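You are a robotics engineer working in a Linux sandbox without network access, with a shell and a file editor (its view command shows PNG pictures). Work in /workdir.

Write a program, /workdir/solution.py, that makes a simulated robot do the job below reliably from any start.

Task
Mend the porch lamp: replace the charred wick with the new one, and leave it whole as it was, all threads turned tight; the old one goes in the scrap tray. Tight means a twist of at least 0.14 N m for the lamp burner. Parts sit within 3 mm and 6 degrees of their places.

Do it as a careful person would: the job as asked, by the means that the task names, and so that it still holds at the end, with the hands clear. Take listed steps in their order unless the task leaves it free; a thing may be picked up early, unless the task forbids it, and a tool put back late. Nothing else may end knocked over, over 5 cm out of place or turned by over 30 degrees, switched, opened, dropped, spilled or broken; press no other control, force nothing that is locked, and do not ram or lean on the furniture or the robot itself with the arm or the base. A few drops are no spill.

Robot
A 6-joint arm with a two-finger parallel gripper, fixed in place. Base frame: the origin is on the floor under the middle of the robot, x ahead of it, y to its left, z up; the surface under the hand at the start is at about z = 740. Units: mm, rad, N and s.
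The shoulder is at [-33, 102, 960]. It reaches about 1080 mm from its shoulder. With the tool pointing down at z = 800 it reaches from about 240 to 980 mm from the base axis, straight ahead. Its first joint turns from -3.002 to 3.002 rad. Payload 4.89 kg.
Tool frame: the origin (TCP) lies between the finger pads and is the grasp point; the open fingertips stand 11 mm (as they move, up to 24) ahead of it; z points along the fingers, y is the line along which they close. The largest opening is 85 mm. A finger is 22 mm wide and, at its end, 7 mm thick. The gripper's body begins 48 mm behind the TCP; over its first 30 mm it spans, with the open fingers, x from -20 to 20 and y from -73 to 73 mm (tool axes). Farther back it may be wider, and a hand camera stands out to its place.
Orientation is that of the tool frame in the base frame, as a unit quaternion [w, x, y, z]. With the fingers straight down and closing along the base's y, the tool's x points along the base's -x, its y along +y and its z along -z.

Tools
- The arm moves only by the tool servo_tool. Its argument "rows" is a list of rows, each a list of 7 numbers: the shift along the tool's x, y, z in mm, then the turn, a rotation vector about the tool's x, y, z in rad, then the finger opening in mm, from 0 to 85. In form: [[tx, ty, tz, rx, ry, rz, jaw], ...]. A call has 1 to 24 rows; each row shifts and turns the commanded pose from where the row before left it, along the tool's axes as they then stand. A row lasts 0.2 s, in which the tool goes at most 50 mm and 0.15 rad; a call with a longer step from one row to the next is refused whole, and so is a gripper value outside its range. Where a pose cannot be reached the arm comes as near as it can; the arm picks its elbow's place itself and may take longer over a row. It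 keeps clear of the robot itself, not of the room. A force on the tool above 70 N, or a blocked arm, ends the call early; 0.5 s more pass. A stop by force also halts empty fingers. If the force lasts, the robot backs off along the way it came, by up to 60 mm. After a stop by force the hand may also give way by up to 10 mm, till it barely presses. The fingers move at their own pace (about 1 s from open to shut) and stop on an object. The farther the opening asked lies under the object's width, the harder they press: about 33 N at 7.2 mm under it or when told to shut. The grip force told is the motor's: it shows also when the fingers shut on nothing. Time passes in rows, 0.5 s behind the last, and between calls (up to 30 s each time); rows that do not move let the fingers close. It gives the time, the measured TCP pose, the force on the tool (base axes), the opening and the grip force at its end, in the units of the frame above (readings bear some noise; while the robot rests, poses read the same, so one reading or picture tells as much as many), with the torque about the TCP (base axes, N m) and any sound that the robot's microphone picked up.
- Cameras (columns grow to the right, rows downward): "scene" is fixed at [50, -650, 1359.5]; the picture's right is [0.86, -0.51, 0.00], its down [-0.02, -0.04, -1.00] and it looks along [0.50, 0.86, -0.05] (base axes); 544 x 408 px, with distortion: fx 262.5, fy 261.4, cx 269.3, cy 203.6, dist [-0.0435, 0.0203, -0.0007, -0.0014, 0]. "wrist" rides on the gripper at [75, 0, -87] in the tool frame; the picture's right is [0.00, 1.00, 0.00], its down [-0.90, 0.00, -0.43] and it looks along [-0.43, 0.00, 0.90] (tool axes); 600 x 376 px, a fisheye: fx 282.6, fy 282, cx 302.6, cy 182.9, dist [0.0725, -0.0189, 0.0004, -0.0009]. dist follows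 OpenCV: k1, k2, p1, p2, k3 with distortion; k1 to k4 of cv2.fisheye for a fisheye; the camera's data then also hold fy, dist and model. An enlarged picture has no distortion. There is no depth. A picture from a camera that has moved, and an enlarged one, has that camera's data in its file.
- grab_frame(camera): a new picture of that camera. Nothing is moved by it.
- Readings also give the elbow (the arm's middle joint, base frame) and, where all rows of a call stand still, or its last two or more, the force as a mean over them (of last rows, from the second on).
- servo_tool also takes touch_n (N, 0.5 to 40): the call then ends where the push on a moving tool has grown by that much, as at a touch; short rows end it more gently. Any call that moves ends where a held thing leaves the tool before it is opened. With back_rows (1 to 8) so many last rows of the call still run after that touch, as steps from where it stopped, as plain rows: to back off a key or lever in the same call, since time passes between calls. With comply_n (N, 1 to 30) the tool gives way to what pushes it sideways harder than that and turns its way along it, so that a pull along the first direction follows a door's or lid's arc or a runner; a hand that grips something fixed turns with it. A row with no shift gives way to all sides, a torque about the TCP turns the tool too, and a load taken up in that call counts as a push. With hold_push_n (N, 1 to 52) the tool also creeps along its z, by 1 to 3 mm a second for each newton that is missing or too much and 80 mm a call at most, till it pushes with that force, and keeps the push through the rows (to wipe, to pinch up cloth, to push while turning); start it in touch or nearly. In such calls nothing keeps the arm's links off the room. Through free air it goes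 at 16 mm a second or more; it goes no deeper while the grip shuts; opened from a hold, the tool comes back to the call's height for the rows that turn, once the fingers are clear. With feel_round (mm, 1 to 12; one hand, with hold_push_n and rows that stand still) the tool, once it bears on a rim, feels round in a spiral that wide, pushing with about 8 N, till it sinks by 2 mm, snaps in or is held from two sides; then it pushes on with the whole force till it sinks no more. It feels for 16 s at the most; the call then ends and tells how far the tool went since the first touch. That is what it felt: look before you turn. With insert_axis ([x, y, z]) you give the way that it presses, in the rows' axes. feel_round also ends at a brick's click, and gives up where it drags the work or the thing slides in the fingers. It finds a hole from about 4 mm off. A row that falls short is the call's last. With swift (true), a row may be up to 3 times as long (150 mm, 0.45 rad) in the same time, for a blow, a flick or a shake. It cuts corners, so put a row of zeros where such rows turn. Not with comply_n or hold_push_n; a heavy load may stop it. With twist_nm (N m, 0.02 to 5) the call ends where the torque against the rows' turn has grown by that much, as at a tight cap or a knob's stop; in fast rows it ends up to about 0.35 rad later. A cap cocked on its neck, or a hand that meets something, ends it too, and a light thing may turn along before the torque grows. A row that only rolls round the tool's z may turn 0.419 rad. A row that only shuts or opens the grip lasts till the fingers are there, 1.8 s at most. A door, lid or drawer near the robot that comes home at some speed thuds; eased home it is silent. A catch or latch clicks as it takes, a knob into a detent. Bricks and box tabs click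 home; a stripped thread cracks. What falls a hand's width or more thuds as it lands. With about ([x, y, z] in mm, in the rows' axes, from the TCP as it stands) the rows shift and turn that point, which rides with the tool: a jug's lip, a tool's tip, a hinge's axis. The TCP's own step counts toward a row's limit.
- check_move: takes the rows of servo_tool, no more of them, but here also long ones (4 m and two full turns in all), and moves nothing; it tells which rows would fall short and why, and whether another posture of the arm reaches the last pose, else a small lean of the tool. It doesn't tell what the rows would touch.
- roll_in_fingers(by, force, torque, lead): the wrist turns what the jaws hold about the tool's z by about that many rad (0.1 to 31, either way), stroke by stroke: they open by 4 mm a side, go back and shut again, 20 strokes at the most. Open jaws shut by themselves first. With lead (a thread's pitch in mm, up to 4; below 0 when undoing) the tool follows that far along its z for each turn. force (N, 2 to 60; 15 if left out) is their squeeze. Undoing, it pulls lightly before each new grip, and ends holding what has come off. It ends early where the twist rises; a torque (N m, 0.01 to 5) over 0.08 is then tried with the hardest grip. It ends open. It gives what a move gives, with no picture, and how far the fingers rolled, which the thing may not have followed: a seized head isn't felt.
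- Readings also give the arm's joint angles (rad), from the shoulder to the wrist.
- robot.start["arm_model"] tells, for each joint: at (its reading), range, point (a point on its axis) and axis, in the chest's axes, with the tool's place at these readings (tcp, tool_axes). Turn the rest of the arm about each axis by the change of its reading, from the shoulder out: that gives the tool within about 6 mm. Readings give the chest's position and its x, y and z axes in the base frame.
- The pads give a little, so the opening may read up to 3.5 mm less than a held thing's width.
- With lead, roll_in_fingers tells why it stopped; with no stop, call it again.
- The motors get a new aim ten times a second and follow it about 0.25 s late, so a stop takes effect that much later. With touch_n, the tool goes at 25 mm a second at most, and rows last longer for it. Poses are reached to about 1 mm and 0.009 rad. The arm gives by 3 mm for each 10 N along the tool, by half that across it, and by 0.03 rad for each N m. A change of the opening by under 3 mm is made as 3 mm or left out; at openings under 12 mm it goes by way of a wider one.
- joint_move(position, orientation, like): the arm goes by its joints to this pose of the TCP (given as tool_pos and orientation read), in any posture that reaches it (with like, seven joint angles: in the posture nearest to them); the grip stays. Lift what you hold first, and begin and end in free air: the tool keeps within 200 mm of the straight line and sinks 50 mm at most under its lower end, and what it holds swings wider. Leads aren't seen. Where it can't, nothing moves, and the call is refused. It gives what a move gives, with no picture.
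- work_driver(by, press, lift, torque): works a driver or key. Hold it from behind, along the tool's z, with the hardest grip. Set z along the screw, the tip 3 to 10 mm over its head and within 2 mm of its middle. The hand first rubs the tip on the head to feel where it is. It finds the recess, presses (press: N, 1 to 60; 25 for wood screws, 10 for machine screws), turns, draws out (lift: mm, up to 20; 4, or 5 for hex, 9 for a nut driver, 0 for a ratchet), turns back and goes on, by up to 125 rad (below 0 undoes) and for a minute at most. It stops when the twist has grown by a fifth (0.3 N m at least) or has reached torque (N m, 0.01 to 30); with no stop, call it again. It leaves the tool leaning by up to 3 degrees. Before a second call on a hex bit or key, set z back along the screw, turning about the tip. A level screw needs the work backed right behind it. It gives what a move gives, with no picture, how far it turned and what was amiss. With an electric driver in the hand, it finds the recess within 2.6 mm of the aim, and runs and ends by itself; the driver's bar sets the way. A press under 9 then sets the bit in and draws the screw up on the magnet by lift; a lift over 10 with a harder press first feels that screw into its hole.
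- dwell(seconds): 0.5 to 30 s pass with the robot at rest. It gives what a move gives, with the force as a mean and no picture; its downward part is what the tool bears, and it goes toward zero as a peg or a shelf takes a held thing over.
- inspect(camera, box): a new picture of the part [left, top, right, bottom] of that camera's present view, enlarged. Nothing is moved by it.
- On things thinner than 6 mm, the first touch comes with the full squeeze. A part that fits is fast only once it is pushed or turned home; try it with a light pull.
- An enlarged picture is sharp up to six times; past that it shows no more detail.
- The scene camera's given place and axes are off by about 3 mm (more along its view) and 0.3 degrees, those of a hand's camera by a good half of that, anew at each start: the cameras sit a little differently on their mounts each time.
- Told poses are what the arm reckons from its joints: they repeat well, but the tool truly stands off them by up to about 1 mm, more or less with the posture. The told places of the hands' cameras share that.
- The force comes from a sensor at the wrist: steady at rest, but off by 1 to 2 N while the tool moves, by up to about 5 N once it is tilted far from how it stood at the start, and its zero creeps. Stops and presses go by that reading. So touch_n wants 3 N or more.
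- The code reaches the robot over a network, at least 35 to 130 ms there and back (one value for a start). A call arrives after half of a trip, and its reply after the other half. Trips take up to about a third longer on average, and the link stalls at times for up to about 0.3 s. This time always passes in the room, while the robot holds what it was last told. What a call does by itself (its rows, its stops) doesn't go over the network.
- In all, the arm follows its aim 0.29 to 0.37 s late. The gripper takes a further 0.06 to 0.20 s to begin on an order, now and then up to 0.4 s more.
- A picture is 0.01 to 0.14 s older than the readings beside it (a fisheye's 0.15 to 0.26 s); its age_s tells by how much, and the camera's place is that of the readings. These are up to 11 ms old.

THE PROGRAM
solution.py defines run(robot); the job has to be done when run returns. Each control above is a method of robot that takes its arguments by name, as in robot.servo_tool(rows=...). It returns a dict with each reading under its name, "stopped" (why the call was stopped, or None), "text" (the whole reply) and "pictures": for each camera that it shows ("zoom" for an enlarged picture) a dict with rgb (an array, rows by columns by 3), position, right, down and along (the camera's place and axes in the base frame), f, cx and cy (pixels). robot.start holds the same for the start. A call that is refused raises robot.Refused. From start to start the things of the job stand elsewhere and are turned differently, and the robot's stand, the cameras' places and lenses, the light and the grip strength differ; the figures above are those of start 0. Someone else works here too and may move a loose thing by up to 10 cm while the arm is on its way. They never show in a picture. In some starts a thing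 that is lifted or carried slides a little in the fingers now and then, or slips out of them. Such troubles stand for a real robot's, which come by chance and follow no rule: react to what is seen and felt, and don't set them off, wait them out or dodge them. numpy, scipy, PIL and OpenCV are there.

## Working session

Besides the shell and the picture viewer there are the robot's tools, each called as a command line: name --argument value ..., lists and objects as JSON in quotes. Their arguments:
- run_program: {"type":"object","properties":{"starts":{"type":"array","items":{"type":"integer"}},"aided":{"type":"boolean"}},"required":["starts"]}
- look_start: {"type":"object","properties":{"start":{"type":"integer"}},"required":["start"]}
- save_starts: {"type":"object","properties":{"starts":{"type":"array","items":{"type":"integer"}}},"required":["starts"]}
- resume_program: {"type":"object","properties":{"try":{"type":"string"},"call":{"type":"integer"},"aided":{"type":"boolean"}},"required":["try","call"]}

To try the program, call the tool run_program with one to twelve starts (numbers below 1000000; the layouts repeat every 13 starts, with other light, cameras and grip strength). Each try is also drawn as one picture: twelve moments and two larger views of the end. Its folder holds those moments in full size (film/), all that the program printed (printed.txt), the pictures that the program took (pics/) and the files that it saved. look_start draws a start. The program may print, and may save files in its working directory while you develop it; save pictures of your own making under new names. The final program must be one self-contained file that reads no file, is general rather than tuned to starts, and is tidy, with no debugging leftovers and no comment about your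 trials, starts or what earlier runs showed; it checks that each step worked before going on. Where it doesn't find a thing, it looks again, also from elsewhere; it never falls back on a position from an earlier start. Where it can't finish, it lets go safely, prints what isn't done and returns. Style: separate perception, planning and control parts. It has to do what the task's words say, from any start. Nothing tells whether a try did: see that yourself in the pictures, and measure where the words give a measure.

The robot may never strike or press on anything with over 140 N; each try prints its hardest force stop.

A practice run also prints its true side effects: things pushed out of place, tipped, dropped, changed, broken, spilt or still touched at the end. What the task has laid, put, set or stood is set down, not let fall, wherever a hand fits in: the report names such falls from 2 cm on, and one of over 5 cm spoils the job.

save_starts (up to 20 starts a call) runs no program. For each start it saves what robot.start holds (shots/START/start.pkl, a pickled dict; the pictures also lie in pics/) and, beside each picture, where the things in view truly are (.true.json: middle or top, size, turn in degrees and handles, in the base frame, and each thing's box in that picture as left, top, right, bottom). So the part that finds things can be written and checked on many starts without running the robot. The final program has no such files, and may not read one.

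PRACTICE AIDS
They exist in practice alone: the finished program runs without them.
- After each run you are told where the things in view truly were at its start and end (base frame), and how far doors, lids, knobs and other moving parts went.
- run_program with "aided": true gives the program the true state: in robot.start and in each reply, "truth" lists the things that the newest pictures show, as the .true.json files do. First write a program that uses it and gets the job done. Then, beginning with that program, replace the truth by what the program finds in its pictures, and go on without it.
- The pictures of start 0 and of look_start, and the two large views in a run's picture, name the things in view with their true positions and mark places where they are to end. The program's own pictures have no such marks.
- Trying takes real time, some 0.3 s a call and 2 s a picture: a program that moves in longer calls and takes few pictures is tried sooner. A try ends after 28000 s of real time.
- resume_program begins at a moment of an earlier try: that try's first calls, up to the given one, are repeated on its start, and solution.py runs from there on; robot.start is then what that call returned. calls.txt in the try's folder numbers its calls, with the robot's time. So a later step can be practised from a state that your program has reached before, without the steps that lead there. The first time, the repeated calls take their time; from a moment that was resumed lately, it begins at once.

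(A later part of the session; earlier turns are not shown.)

```bash
cd /workdir && cat src/10_shapes.py src/20_percept.py
```

```text
"""Mend the porch lamp: take it apart, change the wick and put it together again.

Sections: shapes, perception, planning, control, and the job that ties them together.
Lengths are in mm and angles in rad, in the robot's base frame unless said otherwise.
"""
from dataclasses import dataclass, replace

import cv2
import numpy as np
from scipy import ndimage
from scipy.spatial.transform import Rotation

TABLE_Z = 740.0
MAX_OPENING = 85.0
UP = np.array([0.0, 0.0, 1.0])


class Trouble(Exception):
    """A step did not work."""


class Slipped(Trouble):
    """A part has left the fingers."""

    def __init__(self, body):
        super().__init__(f"the {body.part.name} slipped out of the fingers")
        self.body = body


def unit(v):
    v = np.asarray(v, float)
    return v / np.linalg.norm(v, axis=-1, keepdims=True)


def turn(rotvec):
    return Rotation.from_rotvec(rotvec).as_matrix()


def turn_between(a, b):
    """The shortest rotation that takes the direction a to the direction b."""
    normal = np.cross(a, b)
    sine = np.linalg.norm(normal)
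    return turn(normal * np.arctan2(sine, a @ b) / max(sine, 1e-9))


def level(heading):
    """The level direction with this heading."""
    return np.array([np.cos(heading), np.sin(heading), 0.0])


def at_height(point, z):
    return np.array([point[0], point[1], z], float)


def apart(a, b):
    """The distance of two points as seen from above."""
    return float(np.hypot(a[0] - b[0], a[1] - b[1]))


def cylindrical(offsets, axis):
    """How far along an axis, and how far off it."""
    along = offsets @ axis
    return along, np.sqrt(np.maximum((offsets * offsets).sum(axis=-1) - along ** 2, 0))


def wrap(angle):
    return (angle + np.pi) % (2 * np.pi) - np.pi


# ======================================================================================
# Shapes: every part of the lamp is a solid of revolution
# ======================================================================================

class Part:
    """A turned part. Points of its outline are (radius, height above its foot)."""

    CELL = 0.25

    def __init__(self, name, outer, inner, rings, bends=(), clarity=1.0, tilts=(),
                 seat=0.0, width=0.0, grip=0.0, squeeze=0.0):
        self.name = name
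        self.outer = np.array(outer, float)    # the outer wall, from the foot up
        self.inner = np.array(inner, float)    # the inner wall, likewise
        self.rings = rings                     # the creases that show as edges
        self.bends = bends                     # rounded corners, which show only as a skyline
        self.clarity = clarity                 # how well its edges show
        self.tilts = np.radians(tilts)         # at which it can rest, other than upright
        self.seat = seat                       # its foot above the table, in the whole lamp
        self.width = width                     # between the pads
        self.grip = grip                       # the TCP above its foot while it is held
        self.squeeze = squeeze                 # how far under its width the jaws are driven
        self.radius, self.height = self.outer.max(axis=0)
        cells = np.round(np.array(outer + inner[::-1]) / self.CELL).astype(np.int32) + [0, 1]
        section = np.zeros(cells.max(axis=0)[::-1] + 3, np.uint8)
        cv2.fillPoly(section, [cells], 1)
        self.section = cv2.erode(section, np.ones((3, 3), np.uint8)).astype(bool)

    def contains(self, offsets, axis):
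        """Which of these offsets from the foot lie in its wall?"""
        height, radius = cylindrical(offsets, axis)
        row = np.clip(height / self.CELL + 1.5, 0, self.section.shape[0] - 1).astype(int)
        column = np.clip(radius / self.CELL + 0.5, 0, self.section.shape[1] - 1).astype(int)
        return self.section[row, column]

    def encloses(self, offsets, axis):
        """Which of them lie within its outer wall?"""
        height, radius = cylindrical(offsets, axis)
        return radius < np.interp(height, self.outer[:, 1], self.outer[:, 0], 0.0, 0.0) - 0.2


FONT = Part("font",
            outer=[(61.8, 0), (61.8, 6), (30, 10), (30, 20), (46, 30), (52, 48), (43, 69),
                   (18.4, 78), (18.4, 89), (7.5, 89), (7.5, 116)],
            inner=[(0, 0), (0, 80), (4.9, 80), (4.9, 116)],
            rings=[(7.5, 116), (4.9, 116), (18.4, 89), (13.65, 89), (18.4, 78.2)])
WICK_WALL = dict(outer=[(11.42, 0), (11.42, 41.8)], inner=[(9.6, 0), (8.27, 1.4), (8.27, 41.8)],
                 rings=[(11.42, 41.8), (8.27, 41.8), (11.42, 0), (9.6, 0)], tilts=(90, 180),
                 seat=78.2, width=21.1, grip=42.0, squeeze=6.0)
OLD_WICK = Part("charred wick", **WICK_WALL)
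NEW_WICK = Part("new wick", **WICK_WALL)
BURNER = Part("burner", outer=[(24.33, 0), (24.33, 45)],
              inner=[(20, 0), (18.6, 1.4), (18.6, 14), (12.35, 14), (12.35, 34.1), (21, 34.1),
                     (21, 43.5), (22.49, 45)],
              rings=[(24.33, 45), (22.49, 45), (12.35, 34.1), (24.33, 0), (20, 0)],
              tilts=(90, 180), seat=78.0, width=46.3, grip=42.0, squeeze=10.0)
SPREADER = Part("flame spreader",
                outer=[(3.0, 0), (4.25, 1.5), (4.25, 18), (7.4, 18), (7.4, 26), (13.4, 26),
                       (13.4, 38.6), (12.2, 40)],
                inner=[(0, 0), (0, 40)],
                rings=[(13.4, 26), (7.4, 18), (4.25, 1.5)], bends=[(13.35, 39.05)],
                tilts=(69.5, 90, 180),
                seat=98.0, width=26.5, grip=51.0, squeeze=10.0)
CHIMNEY = Part("glass chimney",
               outer=[(20.1, 0), (20.1, 18), (27.7, 37), (27.7, 54), (17.1, 74), (16.45, 135)],
               inner=[(17.9, 0), (17.9, 18), (25.4, 37), (25.4, 54), (14.9, 74), (14.18, 135)],
               rings=[(16.45, 135), (14.18, 135), (20.1, 0)], bends=[(27.7, 37), (27.7, 54)],
               clarity=0.85, tilts=(97.9,),
               seat=112.0, width=33.0, grip=120.0, squeeze=6.0)
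SHADE = Part("enamel shade", outer=[(61.77, 2.2), (23.43, 29.6), (23.43, 48.2)],
             inner=[(59, 0), (19.6, 28), (19.6, 48.2)],
             rings=[(23.43, 48.2), (19.6, 48.2), (23.43, 29.6), (61.77, 2.2)],
             seat=151.5, width=46.3, grip=53.0, squeeze=10.0)
STACK = (BURNER, SPREADER, CHIMNEY, SHADE)    # what sits above the wick, from the bottom up
THREAD_PITCH = 3.0
TRAY_INSIDE = (116.0, 86.0)
TRAY_FLOOR = 4.0
BOARD_HEIGHT = 9.0


@dataclass(frozen=True, eq=False)
class Body:
    """A part at a place: the middle of its foot and the way that its axis points."""

    part: Part
    foot: np.ndarray
    axis: np.ndarray = None

    def __post_init__(self):
        if self.axis is None:
            object.__setattr__(self, "axis", UP)

    @staticmethod
    def resting(part, point, tilt=0.0, heading=0.0):
        """The part at rest with its middle over a point, on a surface as high as that point."""
        body = Body(part, point, np.cos(tilt) * UP + np.sin(tilt) * level(heading))
        return body.shifted(point - at_height(body.middle, body.lowest))

    def at(self, height):
        return self.foot + height * self.axis

    @property
    def middle(self):
        return self.at(self.part.height / 2)

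    @property
    def top(self):
        return self.at(self.part.height)

    @property
    def upright(self):
        return self.axis[2] > 0.9

    @property
    def lying(self):
        return abs(self.axis[2]) <= 0.9

    @property
    def lowest(self):
        return self.foot[2] + (self.part.outer @ [-np.hypot(*self.axis[:2]), self.axis[2]]).min()

    @property
    def highest(self):
        return self.foot[2] + (self.part.outer @ [np.hypot(*self.axis[:2]), self.axis[2]]).max()

    @property
    def spread(self):
        """Its radius about its middle, as seen from above."""
        return np.hypot(self.part.radius, np.hypot(*self.axis[:2]) * self.part.height / 2)

    def endwise(self, closing):
        """Would pads that close along this direction meet its ends?"""
        return abs(self.axis @ closing) > 0.7

    def width(self, closing):
        """The opening at which such pads hold it."""
        return self.part.height - 2 if self.endwise(closing) else self.part.width

    def shifted(self, step):
        return replace(self, foot=self.foot + step)

    def turned(self, rotation, pivot):
        return Body(self.part, pivot + rotation @ (self.foot - pivot), rotation @ self.axis)

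    def reversed(self):
        return Body(self.part, self.top, -self.axis)

    def hides(self, points, eye):
        """Which points does this body cover, as seen from the eye?"""
        rays = unit(eye - points)
        bound = np.hypot(self.part.radius, self.part.height / 2)
        along = ((self.middle - points) * rays).sum(axis=1)
        hidden = np.linalg.norm(points + along[:, None] * rays - self.middle, axis=1) < bound
        steps = np.maximum(along[hidden, None] - bound, 1.0) + np.arange(0, 2 * bound, 0.8)
        path = (points[hidden] - self.foot)[:, None] + steps[..., None] * rays[hidden, None]
        hidden[hidden] = self.part.contains(path, self.axis).any(axis=1)
        return hidden

    def outline(self, eye, spacing):
        """Points and directions of the creases and silhouettes that face the eye."""
        to_eye = eye - self.foot
        eye_height = to_eye @ self.axis
        across = to_eye - eye_height * self.axis + 1e-6
        near = unit(across)
        side = np.cross(self.axis, near)
        points, tangents = [], []
        for radius, height in (*self.part.rings, *self.part.bends):
            count = int(np.clip(2 * np.pi * radius / spacing, 12, 180 / spacing))
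            angle = np.linspace(0, 2 * np.pi, count, endpoint=False)[:, None]
            out = np.cos(angle) * near + np.sin(angle) * side
            ring = self.at(height) + radius * out
            if (radius, height) in self.part.bends:
                behind = ring - self.foot + 4 * unit(ring - eye)
                skyline = ~self.part.encloses(behind, self.axis)
                ring, out = ring[skyline], out[skyline]
            points.append(ring)
            tangents.append(np.cross(self.axis, out))
        for (r0, h0), (r1, h1) in zip(self.part.outer, self.part.outer[1:]):
            if h1 - h0 < 6 or self.part is FONT and h0 < 78:
                continue
            cosine = (r0 + (r1 - r0) / (h1 - h0) * (eye_height - h0)) / np.linalg.norm(across)
            if abs(cosine) > 0.95:
                continue
            share = np.linspace(0.1, 0.9, max(2, int((h1 - h0) / spacing / 1.5)))[:, None]
            for sign in (-1, 1):
                out = cosine * near + sign * np.sqrt(1 - cosine ** 2) * side
                low, high = self.at(h0) + r0 * out, self.at(h1) + r1 * out
                points.append(low + share * (high - low))
                tangents.append(np.tile(unit(high - low), (len(share), 1)))
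        points, tangents = np.vstack(points), np.vstack(tangents)
        seen = ~self.hides(points, eye)
        return points[seen], tangents[seen]


@dataclass(frozen=True, eq=False)
class Hand:
    """The gripper at a pose, as a few boxes."""

    pos: np.ndarray
    rot: np.ndarray
    gap: float

    CAMERA = np.array([75.0, 0.0, -87.0])

    @property
    def tip(self):
        """How far the fingertips stand ahead of the TCP; they advance as they close."""
        return np.sqrt(57.0 ** 2 - (self.gap / 2 - 6) ** 2) - 32.8

    @property
    def pinch(self):
        """The middle of the pads' hold."""
        return self.pos + (self.tip - 10) * self.rot[:, 2]

    def off_centre(self, body):
        """How far a held body seems to be from the middle of the jaws."""
        return (body.at((self.pinch - body.foot) @ body.axis) - self.pos) @ self.rot[:, 1]

    def bite(self, body):
        """How far the axis of a held body reaches in between the pads."""
        spine = (np.linspace(body.foot, body.top, 100) - self.pos) @ self.rot
        return (self.tip - spine[abs(spine[:, 0]) < 11, 2]).max(initial=0.0)

    @property
    def lowest(self):
        corner = abs(self.rot[2, :2]) @ [11, self.gap / 2 + 7]
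        return self.pos[2] + self.rot[2, 2] * self.tip - corner

    def spheres(self):
        """Centres and radii of balls round the fingers, the knuckles, the palm and the camera."""
        balls = [((0, 0, -95), 48), (self.CAMERA, 35)]
        for side in (-1, 1):
            balls += [((0, side * (self.gap / 2 + 7), self.tip - 13), 14),
                      ((0, side * 52, -35), 26)]
        return [(self.pos + self.rot @ centre, radius) for centre, radius in balls]

    def boxes(self):
        half, tip = self.gap / 2, self.tip
        boxes = [((-21, -45, -140), (21, 45, -48))]
        for x, (y0, y1), (z0, z1) in ((11.5, (half - 0.3, half + 18), (tip - 39, tip + 0.5)),
                                      (20, (min(half, 10 + 0.35 * half), 73), (-60, tip - 37))):
            boxes += [((-x, y0, z0), (x, y1, z1)), ((-x, -y1, z0), (x, -y0, z1))]
        return np.array(boxes, float)

    def hides(self, points, eye):
        start = (eye - self.pos) @ self.rot
        rays = (points - eye) @ self.rot + 1e-9
        crossings = (self.boxes()[:, :, None, :] - start) / rays
        enter, leave = crossings.min(axis=1).max(axis=2), crossings.max(axis=1).min(axis=2)
        return ((enter < leave) & (enter < 1) & (leave > 0)).any(axis=0)


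# ======================================================================================
# Perception: pictures in, places of things out
# ======================================================================================

class View:
    """A picture of the hand camera, whose place is reckoned from the hand and the mount error."""

    def __init__(self, picture, hand, mount_error):
        self.picture, self.hand, self.mount_error = picture, hand, mount_error
        self.rgb = np.asarray(picture["rgb"], np.float32)
        self.axes = camera_axes(picture)
        self.eye = hand.pos + hand.rot @ (Hand.CAMERA + mount_error)
        self.size = np.array(self.rgb.shape[1::-1])
        self.gradient = self._gradient(self.rgb)
        self._evidence = {}

    @staticmethod
    def _gradient(rgb):
        """Colour gradients, in units of the weakest one that counts as an edge."""
        smooth = cv2.GaussianBlur(rgb, (0, 0), 1.0)
        gx, gy = cv2.Sobel(smooth, -1, 1, 0, scale=0.125), cv2.Sobel(smooth, -1, 0, 1, scale=0.125)
        floor = max(1.5, 2.2 * float(np.median(np.sqrt((gx * gx + gy * gy).sum(axis=2)))))
        return gx / floor, gy / floor

    def project(self, points):
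        return lens(self.picture, (points - self.eye) @ self.axes.T)

    def shows(self, points, blockers=()):
        """Which points are in the picture and not covered?"""
        pixels = self.project(points)
        seen = ((pixels > 4) & (pixels < self.size - 5)).all(axis=1)
        for blocker in (self.hand, *blockers):
            if seen.any():
                seen[seen] = ~blocker.hides(points[seen], self.eye)
        return seen

    def scale(self, point):
        """Pixels per mm at this point."""
        return self.picture["f"] / max((point - self.eye) @ self.axes[2], 20.0)

    def colours(self, points):
        """The colours of a grid of points."""
        pixels = self.project(points).astype(np.float32)
        return cv2.remap(self.rgb, pixels[..., 0], pixels[..., 1], cv2.INTER_LINEAR)

    def normals(self, points, tangents):
        pixels = self.project(points)
        return pixels, unit(self.project(points + 0.1 * tangents) - pixels)[:, ::-1] * [1, -1]

    def edges_near(self, pixels, normals, reach):
        """The offset of the best edge along each normal, and whether there is one."""
        steps = np.arange(-np.ceil(reach) - 0.5, np.ceil(reach) + 0.6, 0.5)
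        probes = (pixels[:, None] + steps[:, None] * normals[:, None]).astype(np.float32)
        gx, gy = (cv2.remap(g, probes[..., 0], probes[..., 1], cv2.INTER_LINEAR)
                  for g in self.gradient)
        nx, ny = normals[:, 0, None, None], normals[:, 1, None, None]
        across = np.linalg.norm(gx * nx + gy * ny, axis=2)
        along = np.linalg.norm(gy * nx - gx * ny, axis=2)[:, 1:-1]
        left, mid, right = across[:, :-2], across[:, 1:-1], across[:, 2:]
        peaks = (mid >= left) & (mid > right) & (mid > 2 * along) & (mid > 1)
        merit = peaks * mid / (mid + 3) * np.exp(-(steps[1:-1] / reach) ** 2)
        best = np.arange(len(pixels)), merit.argmax(axis=1)
        bend = np.maximum(2 * mid[best] - left[best] - right[best], 1e-6)
        found = merit[best] > 0
        return found * (steps[1:-1][best[1]] + 0.25 * (right[best] - left[best]) / bend), found

    def evidence(self, shrink):
        """For each of 12 directions, a small picture of how much edge lies that way."""
        if shrink not in self._evidence:
            small = cv2.resize(self.rgb, None, fx=1 / shrink, fy=1 / shrink,
                               interpolation=cv2.INTER_AREA)
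            gx, gy = self._gradient(small)
            xx, xy, yy = (gx * gx).sum(axis=2), (gx * gy).sum(axis=2), (gy * gy).sum(axis=2)
            layers = []
            for angle in np.arange(12) * np.pi / 12:
                c, s = np.cos(angle), np.sin(angle)
                energy = np.maximum(c * c * xx + 2 * c * s * xy + s * s * yy, 0)
                layer = energy / (energy + 2) * (energy / (xx + yy + 1e-6)) ** 4
                layer[[0, -1]] = layer[:, [0, -1]] = 0
                layers.append(layer)
            self._evidence[shrink] = np.array(layers, np.float32)
        return self._evidence[shrink]


def camera_axes(picture):
    return np.array([picture["right"], picture["down"], picture["along"]], float)


def lens(picture, ahead):
    """Pixels of points that are given in the camera's axes."""
    across, depth = ahead[..., :2], ahead[..., 2:]
    if picture.get("model") != "fisheye":
        return across / np.maximum(depth, 1.0) * picture["f"] + [picture["cx"], picture["cy"]]
    radius = np.maximum(np.linalg.norm(across, axis=-1, keepdims=True), 1e-9)
    angle = np.minimum(np.arctan2(radius, depth), 1.4)
    bent = angle * np.polyval([*picture["dist"][::-1], 1.0], angle ** 2)
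    return across / radius * bent * [picture["f"], picture["fy"]] + [picture["cx"], picture["cy"]]


SURE = 0.65     # the score from which a sighting is believed
LIKELY = 0.5    # and that from which it is worth a closer look


@dataclass(frozen=True, eq=False)
class Sighting:
    body: Body
    support: float    # the share of its edges in view that the picture bears out
    in_view: float    # the share of its edges that is in view

    @property
    def score(self):
        return self.support / self.body.part.clarity * min(1.0, self.in_view / 0.5)


def surest(*sightings):
    return max(sightings, key=lambda sighting: sighting.score)


def visible_outline(view, body, blockers, spacing):
    points, tangents = body.outline(view.eye, spacing)
    seen = view.shows(points, blockers)
    return points[seen], tangents[seen], seen.mean()


def fit(view, body, freedom, blockers=(), basis=np.eye(3), slack=1.0):
    """Move a body until its edges lie on those of the picture.

    freedom: how far it may shift along and turn about each column of basis (standard deviations).
    slack: how far its edges may be off to begin with.
    """
    scale = view.scale(body.middle)
    spread = np.array(freedom, float)
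    moved = np.zeros(6)
    for reach in (1.5 * slack, slack, slack, 0.6 * slack, 0.4, 0.3, 0.3):
        points, tangents, in_view = visible_outline(view, body, blockers, 1.0)
        if len(points) < 15:
            return Sighting(body, 0.0, 0.0)
        pixels, normals = view.normals(points, tangents)
        reach = max(2.0, reach * scale)
        offsets, found = view.edges_near(pixels, normals, reach)
        pivot = body.top
        motions = [*basis.T, *(np.cross(axis, points - pivot) for axis in basis.T)]
        slopes = np.array([((view.project(points + 1e-3 * motion) - pixels) * normals).sum(axis=1)
                           for motion in motions]).T * 1e3
        step = np.zeros(6)
        for _ in range(4):
            weights = 0.25 * found / (1 + ((offsets - slopes @ step) / (0.35 * reach)) ** 2)
            step = np.linalg.solve(slopes.T @ (slopes * weights[:, None]) + np.diag(spread ** -2),
                                   slopes.T @ (weights * offsets) - moved / spread ** 2)
        moved += step
        body = body.turned(turn(basis @ step[3:]), pivot).shifted(basis @ step[:3])
    close = abs(offsets - slopes @ step) < 0.7 + 0.12 * scale
    return Sighting(body, float((found & close).mean()), float(in_view))


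def scan(view, body, shifts, step, blockers=()):
    """How well the body's edges match the picture after each of these shifts."""
    points, tangents, in_view = visible_outline(view, body, blockers, 1.5 + step)
    if in_view < 0.2:
        return np.zeros(len(shifts))
    shrink = max(1.0, round(2 * view.scale(body.middle) * step / 1.7) / 2)
    evidence = view.evidence(shrink)
    normals = view.normals(points, tangents)[1]
    layer = np.round(np.arctan2(normals[:, 1], normals[:, 0]) * 12 / np.pi).astype(int) % 12
    ahead = (points - view.eye) @ view.axes.T + (shifts @ view.axes.T)[:, None]
    pixels = ((lens(view.picture, ahead) + 0.5) / shrink).astype(int)
    rows = np.clip(pixels[..., 1], 0, evidence.shape[1] - 1)
    columns = np.clip(pixels[..., 0], 0, evidence.shape[2] - 1)
    return evidence[layer, rows, columns].mean(axis=1) * min(1.0, in_view / 0.5)


def grid(first, second, half, step):
    """A square of shifts along two directions."""
    ticks = np.arange(-np.round(half / step), np.round(half / step) + 1) * step
    return (ticks[:, None, None] * first + ticks[None, :, None] * second).reshape(-1, 3)


def refit(view, body, freedom, blockers=(), basis=np.eye(3), slack=1.0):
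    """Fit, and where that comes out poorly, start again a little way off to each side.

    The two edges of a thin wall are easily taken for one another.
    """
    best = fit(view, body, freedom, blockers, basis, slack)
    if 0.3 < best.support < 0.8:
        starts = [body.shifted(sign * min(spread, 1.5) * way)
                  for way, spread in zip(basis.T, freedom) for sign in (-1, 1)]
        best = surest(best, *(fit(view, each, freedom, blockers, basis, 0.8) for each in starts))
    return best


def best_match(view, guesses, shifts, step, freedom, blockers=(), basis=np.eye(3), tries=4):
    """Scan round every guess, then fit the most promising places."""
    leads = []
    for guess in guesses:
        scores = scan(view, guess, shifts, step, blockers)
        leads.append((scores.max(), guess.shifted(shifts[scores.argmax()])))
    leads.sort(key=lambda lead: -lead[0])
    return surest(refit(view, leads[0][1], freedom, blockers, basis, step),
                  *(fit(view, body, freedom, blockers, basis, step) for _, body in leads[1:tries]))


def find_upright(view, guess, half, blockers=(), rises=(0.0,), give=0.3):
    """Look for a standing part within half of where it is guessed to be.

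    It may stand higher by any of the rises, and give is how well those are known.
    """
    east, north = np.eye(3)[:2]
    step = 1.0 if half < 70 else 1.5
    tile = min(half, 18.0)
    tiles = grid(east, north, half - tile, 2 * tile)
    guesses = [guess.shifted(tile_shift + rise * UP) for tile_shift in tiles for rise in rises]
    return best_match(view, guesses, grid(east, north, tile, step), step,
                      (20, 20, give, 0.004, 0.004, 0.004), blockers)


def find_in_hand(view, guess):
    """Look for a held part, which may have slid or swung between the pads."""
    hand = view.hand
    unmoved = refit(view, guess, (2, 1, 0.3, 0.02, 0.02, 0.02), basis=hand.rot)
    if unmoved.score > 0.85:
        return unmoved
    swings = np.linspace(-0.42, 0.42, 29 if guess.part.height + guess.part.radius > 80 else 15)
    slides = np.arange(8, hand.bite(guess) + 8, 24)
    guesses = [guess.shifted(-slide * UP).turned(turn(swing * hand.rot[:, 1]), hand.pinch)
               for swing in swings for slide in slides]
    shifts = grid(hand.rot[:, 0], hand.rot[:, 2], 14, 0.8)
    moved = best_match(view, guesses, shifts, 0.8, (10, 1, 10, 0.02, 0.3, 0.05), basis=hand.rot)
    return moved if moved.score > unmoved.score + 0.08 else unmoved
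```

```bash
cd /workdir && cat src/25_survey.py src/30_plan.py
```

```text
def find_fallen(view, part, near, half, blockers=()):
    """Look for a part that lies on its side or stands on its head, within half of a point."""
    step = max(1.0, part.height / 60)
    point = at_height(near, TABLE_Z)
    headings = np.linspace(0, 2 * np.pi, int(part.height), endpoint=False)
    guesses = [Body.resting(part, point, tilt, heading) for tilt in part.tilts
               for heading in (headings if tilt < 3 else [0.0])]
    return best_match(view, guesses, grid(*np.eye(3)[:2], half, step), step,
                      (20, 20, 1, 0.01, 0.01, 0.5), blockers, tries=6)


def foot_first(view, tube):
    """A tube the right way round: its two ends differ only in the width of their mouths."""
    if (view.eye - tube.middle) @ tube.axis > 0:
        tube = tube.reversed()
    first = unit(np.cross(tube.axis, view.eye - tube.foot))
    second = np.cross(tube.axis, first)
    angle = np.linspace(0, 2 * np.pi, 72, endpoint=False)[:, None]
    out = np.cos(angle) * first + np.sin(angle) * second
    shares = []
    for radius, _ in tube.part.inner[0], tube.part.inner[-1]:
        pixels, normals = view.normals(tube.foot + radius * out, np.cross(tube.axis, out))
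        shares.append(view.edges_near(pixels, normals, 0.25 * view.scale(tube.foot))[1].mean())
    return tube if shares[0] > 0.8 * shares[1] else tube.reversed()


def find_loose(view, part, near, half, blockers=()):
    """Look for a part off the lamp: on the table, in the tray or on the board, any way up."""
    best = find_upright(view, Body(part, at_height(near, TABLE_Z)), half, blockers,
                        (0.0, TRAY_FLOOR, BOARD_HEIGHT))
    if best.score < SURE:    # it may lean on the edge of something
        best = surest(best, refit(view, best.body, (20, 20, 5, 0.1, 0.1, 0.004), blockers, slack=3))
    if best.score < 0.8 and len(part.tilts):
        best = surest(best, find_fallen(view, part, near, min(half, 36), blockers))
    if part in (NEW_WICK, BURNER):
        best = replace(best, body=foot_first(view, best.body))
    return best


def find_shade(view, foot, half):
    """Look for the shade on the whole lamp, without trusting the camera's place."""
    shade, chimney = (Body(part, at_height(foot, TABLE_Z + part.seat)) for part in (SHADE, CHIMNEY))
    return find_upright(view, shade, half, [chimney], rises=(-5.0, 0.0, 5.0), give=10.0)


def find_mount_error(views, tops, height):
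    """The camera's shift on its mount, from views all round one point of a known height."""
    slopes = np.vstack([np.column_stack([np.eye(3)[:, :2], -view.hand.rot]) for view in views])
    values = np.hstack([top - view.hand.rot @ view.mount_error - height * UP
                        for view, top in zip(views, tops)])
    solution = np.linalg.lstsq(slopes, values, rcond=None)[0]
    if abs(slopes @ solution - values).max() > 2.5:
        raise Trouble("the views of the lamp do not agree")
    return solution[2:]


def rays_to_height(view, pixels, z):
    """Where the rays through these pixels meet a level plane."""
    picture = view.picture
    focal = [picture["f"], picture.get("fy", picture["f"])]
    bent = (pixels - [picture["cx"], picture["cy"]]) / focal
    if picture.get("model") == "fisheye":
        bent = cv2.fisheye.undistortPoints(bent[:, None], np.eye(3), picture["dist"])[:, 0]
    rays = np.column_stack([bent, np.ones(len(bent))]) @ view.axes
    return view.eye + rays * ((z - view.eye[2]) / np.minimum(rays[:, 2], -0.05))[:, None]


def shade_leads(view):
    """Places where a blue patch could be the lamp's shade, the likeliest first."""
    red, green, blue = cv2.GaussianBlur(view.rgb, (0, 0), 1.5).transpose(2, 0, 1)
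    patches, count = ndimage.label((blue > 1.25 * red + 8) & (blue > green))
    leads = []
    for index in range(1, count + 1):
        pixels = np.argwhere(patches == index)[:, ::-1].astype(float)
        if len(pixels) > 150:
            points = rays_to_height(view, pixels, TABLE_Z + SHADE.seat + 8)
            centre, radius = cv2.minEnclosingCircle(points[:, :2].astype(np.float32))
            leads.append((abs(np.log(radius / SHADE.radius)), at_height(centre, TABLE_Z)))
    return [centre for misfit, centre in sorted(leads, key=lambda lead: lead[0]) if misfit < 0.5]


@dataclass(frozen=True, eq=False)
class Patch:
    """Something on the table that is not wood, as the rectangle round it."""

    centre: np.ndarray
    length: float
    breadth: float
    heading: float      # of its length
    filled: float       # the share of the rectangle that it covers


class TableMap:
    """A view redrawn as from straight above, with the bare wood marked."""

    CELL = 2.5

    def __init__(self, view, centre, half, blockers=()):
        ticks = np.arange(-half, half, self.CELL)
        self.points = at_height(centre, TABLE_Z + 10) + np.stack(
            np.meshgrid(ticks, ticks, [0.0], indexing="ij"), axis=-1)[:, :, 0]
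        seen = view.shows(self.points.reshape(-1, 3), blockers).reshape(self.points.shape[:2])
        self.seen = ndimage.binary_erosion(seen, iterations=2)
        rgb = view.colours(self.points)
        _, green, blue = rgb.transpose(2, 0, 1)
        tint = (green - blue) / (green + blue + 10)
        woody = self.seen & (tint > 0.07) & (tint < 0.3)
        if not woody.any():
            raise Trouble("no table in view")
        tint /= np.median(tint[woody])
        self.wood = self.seen & (tint > 0.55) & (tint < 1.6)
        self.pale = self.seen & (tint < 0.45)
        around = cv2.medianBlur(rgb.astype(np.uint8), 51) + 10.0
        contrast = abs(np.log((rgb + 10) / around)).max(axis=2)
        self.odd = self.seen & ndimage.binary_closing((contrast > 0.17) | ~self.wood)
        self.bright = self.pale & (blue > 1.15 * np.median(blue[woody]))

    def patches(self, mask, on_wood):
        """The patches of this mask that have at least this share of wood round them."""
        labels, count = ndimage.label(ndimage.binary_fill_holes(
            ndimage.binary_opening(mask, iterations=2)))
        found = []
        for index in range(1, count + 1):
            patch = labels == index
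            around = ndimage.binary_dilation(patch, iterations=6) & ~patch & self.seen
            if around.any() and self.wood[around].mean() > on_wood:
                centre, sides, angle = cv2.minAreaRect(self.points[patch][:, :2].astype(np.float32))
                sides = np.array(sides) + self.CELL
                found.append(Patch(at_height(centre, TABLE_Z), sides.max(), sides.min(),
                                   np.radians(angle) + sides.argmax() * np.pi / 2,
                                   patch.sum() * self.CELL ** 2 / sides.prod()))
        return found

    def expanses(self, mask, radius):
        """What a disc of this radius fits into: the floor, say, but not a thing on the edge."""
        cores = ndimage.distance_transform_edt(mask) * self.CELL > radius
        if not cores.any():
            return cores
        return ndimage.distance_transform_edt(~cores) * self.CELL < radius + 4

    def room(self):
        """For each cell, how far the bare wood round it reaches. Knots and seams are wood."""
        labels, count = ndimage.label(ndimage.binary_opening(~self.wood, iterations=2))
        index = np.arange(count + 1)
        large = ndimage.sum(labels > 0, labels, index) * self.CELL ** 2 > 1500
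        bright = ndimage.mean(self.bright, labels, index) > 0.2
        bare = np.pad(~(large | bright)[labels], 1)
        return ndimage.distance_transform_edt(bare)[1:-1, 1:-1] * self.CELL

    def part_leads(self, part):
        """Places where something of this part's colour and size stands or lies."""
        size = np.hypot(2 * part.radius, part.height)
        mask = self.pale if part in (NEW_WICK, CHIMNEY, SHADE) else self.odd
        mask = mask & ~self.expanses(mask, 1.5 * part.radius + 15)
        return [patch.centre for patch in self.patches(mask, 0.3)
                if 0.3 * part.width < patch.breadth and 0.25 * size < patch.length < 2 * size]

    def tray_leads(self):
        patches = sorted(self.patches(self.pale, 0.45), key=lambda patch: -patch.filled)
        return [patch for patch in patches
                if 80 < patch.breadth < 150 and 110 < patch.length < 190 and patch.filled > 0.7]


# ======================================================================================
# Planning: what is where, where things are to go, and how the hand gets there
# ======================================================================================

DOWN = np.diag([-1.0, 1.0, -1.0])
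HEADING_RANGE = (-2.85, 2.45)     # what the last joint allows, measured from the bearing


def tool_down(heading, lean=0.0, roll=0.0):
    """Fingers down, the camera behind them; lean tips the fingers toward the heading."""
    return Rotation.from_euler("ZYX", [heading, -lean, roll]).as_matrix() @ DOWN


class Workspace:
    """The arm's reach."""

    SPAN, SIDE_OFFSET, WRIST_LINK, TOOL_LENGTH = 817.0, 134.0, 100.0, 242.0

    def __init__(self, start):
        self.shoulder = np.add(start["arm_model"]["point"][0], start["chest position"])

    def bearing(self, point):
        return float(np.arctan2(point[1] - self.shoulder[1], point[0] - self.shoulder[0]))

    def polar(self, bearing, radius, z):
        return at_height(self.shoulder, z) + radius * level(bearing)

    def angles(self, pos, rot):
        """Heading, lean and roll; the heading is counted on as the last joint turns."""
        heading, pitch, roll = Rotation.from_matrix(rot @ DOWN).as_euler("ZYX")
        middle = self.bearing(pos) + np.mean(HEADING_RANGE)
        return np.array([middle + wrap(heading - middle), -pitch, roll])

    def spare(self, pos, rot):
        """How much farther the arm could stretch than it has to for this pose."""
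        wrist = pos - self.TOOL_LENGTH * rot[:, 2]
        radius = max(apart(wrist, self.shoulder), 2 * self.SIDE_OFFSET)
        outward = level(self.bearing(wrist) - np.arcsin(self.SIDE_OFFSET / radius))
        link = self.WRIST_LINK * unit([-rot[2, 2], rot[:, 2] @ outward])
        offset = wrist - self.shoulder
        return self.SPAN - np.hypot(offset @ outward - link[0], offset[2] - link[1])

    def covers(self, point):
        return 300 < apart(point, self.shoulder) < 1020

    def clamp(self, pos, rot):
        """The place nearest to pos, toward the base, that the arm reaches."""
        for _ in range(3):
            pos = pos + min(self.spare(pos, rot) - 6, 0.0) * level(self.bearing(pos))
        return pos

    def lean_for(self, pos):
        """The least lean of the hand with which the arm reaches this place at ease."""
        for lean in np.arange(0.0, 0.5, 0.025):
            if self.spare(pos, tool_down(self.bearing(pos), lean)) > 14:
                break
        return lean


class World:
    """Where everything was last seen."""

    def __init__(self, foot):
        self.font = Body(FONT, foot)
        self.places = {part: self.seated(part) for part in (OLD_WICK, *STACK)}
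        self.tray = None
        self.blocked = []    # grasps on the way to which the hand met something

    def seated(self, part):
        return Body(part, self.font.at(part.seat))

    def on_lamp(self, body):
        return apart(body.foot, self.font.foot) < 10 and body.foot[2] > TABLE_Z + 60

    def fitted(self):
        return [body for body in self.places.values() if self.on_lamp(body)]

    def landmarks(self):
        """What shows the lamp's axis well, the highest first."""
        fitted = {body.part: body for body in self.fitted()}
        return [fitted[part] for part in (CHIMNEY, BURNER) if part in fitted] + [self.font]

    def bodies(self, but=None):
        return [body for body in (self.font, *self.places.values()) if body.part is not but]

    def move_lamp(self, foot):
        step = at_height(foot - self.font.foot, 0.0)
        self.places.update({body.part: body.shifted(step) for body in self.fitted()})
        self.font = self.font.shifted(step)

    def note(self, body):
        """Take in a sighting. A part that is high above the table tells where the lamp is."""
        if body.part is FONT or body.foot[2] > TABLE_Z + 60:
            self.move_lamp(body.foot)
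        if body.part is not FONT:
            self.places[body.part] = body

    def note_slip(self, body):
        """Guess where a part has fallen: back onto the lamp, or onto the table below it."""
        over_lamp = apart(body.middle, self.font.foot) < 25
        self.places[body.part] = (self.seated(body.part) if over_lamp
                                  else Body(body.part, at_height(body.middle, TABLE_Z)))

    def is_taken(self, point, but):
        """Is some other part known to be here?"""
        return any(apart(body.middle, point) < body.part.radius for body in self.bodies(but))

    def in_tray(self, body):
        offset = (body.middle - self.tray.centre) @ turn(self.tray.heading * UP)
        return abs(offset[0]) < TRAY_INSIDE[0] / 2 and abs(offset[1]) < TRAY_INSIDE[1] / 2

    def ceiling(self, start, end, reach):
        """The height of the tallest thing within reach of a straight way."""
        return max([TABLE_Z + 30] + [body.highest for body in self.bodies()
                                     if off_line(body.middle, start, end) < reach + body.spread])

    def clearance(self, hand, but=None):
        """The least gap between the hand, as it comes down, and the things round it."""
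        return min([np.inf] + [apart(centre, body.middle) - radius - body.spread
                               for centre, radius in hand.spheres() for body in self.bodies(but)
                               if centre[2] - radius < body.highest + 5])

    def misgiving(self, hand):
        """How much a grasp is like those that were blocked."""
        cosines = [np.diag(hand.rot.T @ other.rot) for other in self.blocked
                   if np.linalg.norm(hand.pos - other.pos) < 25]
        return sum(camera_side + 4 * closing ** 2 for camera_side, closing, _ in cosines)


def off_line(point, start, end):
    """The distance of a point from a stretch of line, as seen from above; for arrays too."""
    way, offset = (end - start)[..., :2], (point - start)[..., :2]
    share = np.clip((offset * way).sum(axis=-1) / ((way * way).sum(axis=-1) + 1e-9), 0, 1)
    return np.linalg.norm(offset - share[..., None] * way, axis=-1)


class Layout:
    """Chooses free places on the table: spots for parts to wait, and a site to turn them over.

    At the site the hand lies nearly level, so it needs a free lane.
    """

    LANE_HEADING = 0.35    # measured from the bearing

    def __init__(self, table, world, workspace):
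        self.world = world
        points, room = table.points[::4, ::4].reshape(-1, 3), table.room()[::4, ::4].ravel()
        points = points * [1, 1, 0] + TABLE_Z * UP
        outward = (points - workspace.shoulder) * [1, 1, 0]
        radius = np.linalg.norm(outward, axis=1)
        from_lamp = np.linalg.norm(points - world.font.foot, axis=1)
        usable = (radius > 430) & (radius < 760) & (from_lamp > 170) & (room > 50)
        if not usable.any():
            raise Trouble("no free place on the table")
        self.points, self.room, self.radius = points[usable], room[usable], radius[usable]
        ahead = unit(outward[usable]) @ turn(self.LANE_HEADING * UP).T
        self.lanes = np.array([self.points - 110 * ahead, self.points + 260 * ahead])
        self.taken = []    # places that turned out not to be free
        board = world.places[NEW_WICK].middle    # wooden too, and so hard to tell from the table
        self.off_board = np.minimum(np.linalg.norm(self.points - board, axis=1), 250)
        self.site = None
        self.turning_site()

    def _gaps(self, start, end, but):
        """From each stretch of line, the gap to the lamp and the least gap to anything."""
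        gaps = [off_line(body.middle, start, end) - body.spread for body in self.world.bodies(but)]
        gaps += [off_line(place, start, end) - 40 for place in self.taken]
        return gaps[0], np.min(gaps, axis=0)

    def turning_site(self, part=None):
        to_lamp, to_any = self._gaps(*self.lanes, part)
        merit = (np.minimum(self.room, 100) + np.minimum(to_lamp, 220) + 3 * np.minimum(to_any, 80)
                 - 0.5 * abs(self.radius - 540) - 0.05 * to_lamp + self.off_board)
        if self.site is not None:
            merit[self.site] += 25
        self.site = int(merit.argmax())
        return self.points[self.site]

    def spot(self):
        to_lamp, to_any = self._gaps(self.points, self.points, None)
        to_lane = off_line(self.points, *self.lanes[:, self.site])
        merit = (np.minimum(self.room, 150) + 2 * np.minimum(to_any, 120)
                 + np.minimum(to_lane, 160) - 0.1 * to_lamp + self.off_board)
        return self.points[merit.argmax()]


def grasp_at(body, heading, lean):
    """The hand, still open, where it takes a standing or lying part."""
    part, rot = body.part, tool_down(heading, lean)
    width = body.width(rot[:, 1])
    if body.upright:
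        contact, depth = body.at(part.grip - 12 + 11 * np.sin(abs(lean))), 12.0
    else:
        contact, deepest = body.at(part.grip - 17), body.lowest + 2
        if body.endwise(rot[:, 1]):
            contact, deepest = body.middle, max(deepest, body.highest - 30)
        depth = max((deepest - Hand(contact, rot, width).lowest) / np.cos(lean), 0.0)
    return Hand(contact - depth * rot[:, 2], rot, width + 22)


def plan_grasp(world, workspace, body, lean):
    """Of the headings that the part allows, take one that keeps the hand clear of other things.

    A lying part is taken by its sides or, where there is no room for that, by its ends.
    """
    bearing = workspace.bearing(body.middle)
    if body.lying:
        along = np.arctan2(body.axis[1], body.axis[0]) - bearing
        turns = wrap(along + np.arange(4) * np.pi / 2)
    else:
        turns = np.linspace(-1.8, 1.8, 13)
    hands = {turned: grasp_at(body, bearing + turned, lean * np.sign(np.cos(turned)))
             for turned in turns if HEADING_RANGE[0] < turned < HEADING_RANGE[1]}

    def merit(turned):
        hand = hands[turned]
        return (min(world.clearance(hand, body.part), 25) - 8 * abs(turned)
                + min(workspace.spare(hand.pos + 50 * UP, hand.rot), 0)
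                - 18 * body.endwise(hand.rot[:, 1]) - 10 * world.misgiving(hand))

    return hands[max((turned for turned in hands if hands[turned].gap <= MAX_OPENING), key=merit)]


def resting_pose(load, point, heading):
    """The pose of the hand in which its load (a body in tool axes) would rest at a point.

    Of the tilts at which the part can rest, the one that leaves the hand most upright is taken.
    """
    rot = tool_down(heading)
    axis = rot @ load.axis
    tilt = min((0.0, *load.part.tilts), key=lambda tilt: abs(tilt - np.arccos(axis[2].clip(-1, 1))))
    goal = Body.resting(load.part, point, tilt, np.arctan2(axis[1], axis[0]))
    rot = turn_between(axis, goal.axis) @ rot
    return goal.foot - rot @ load.foot, rot
```

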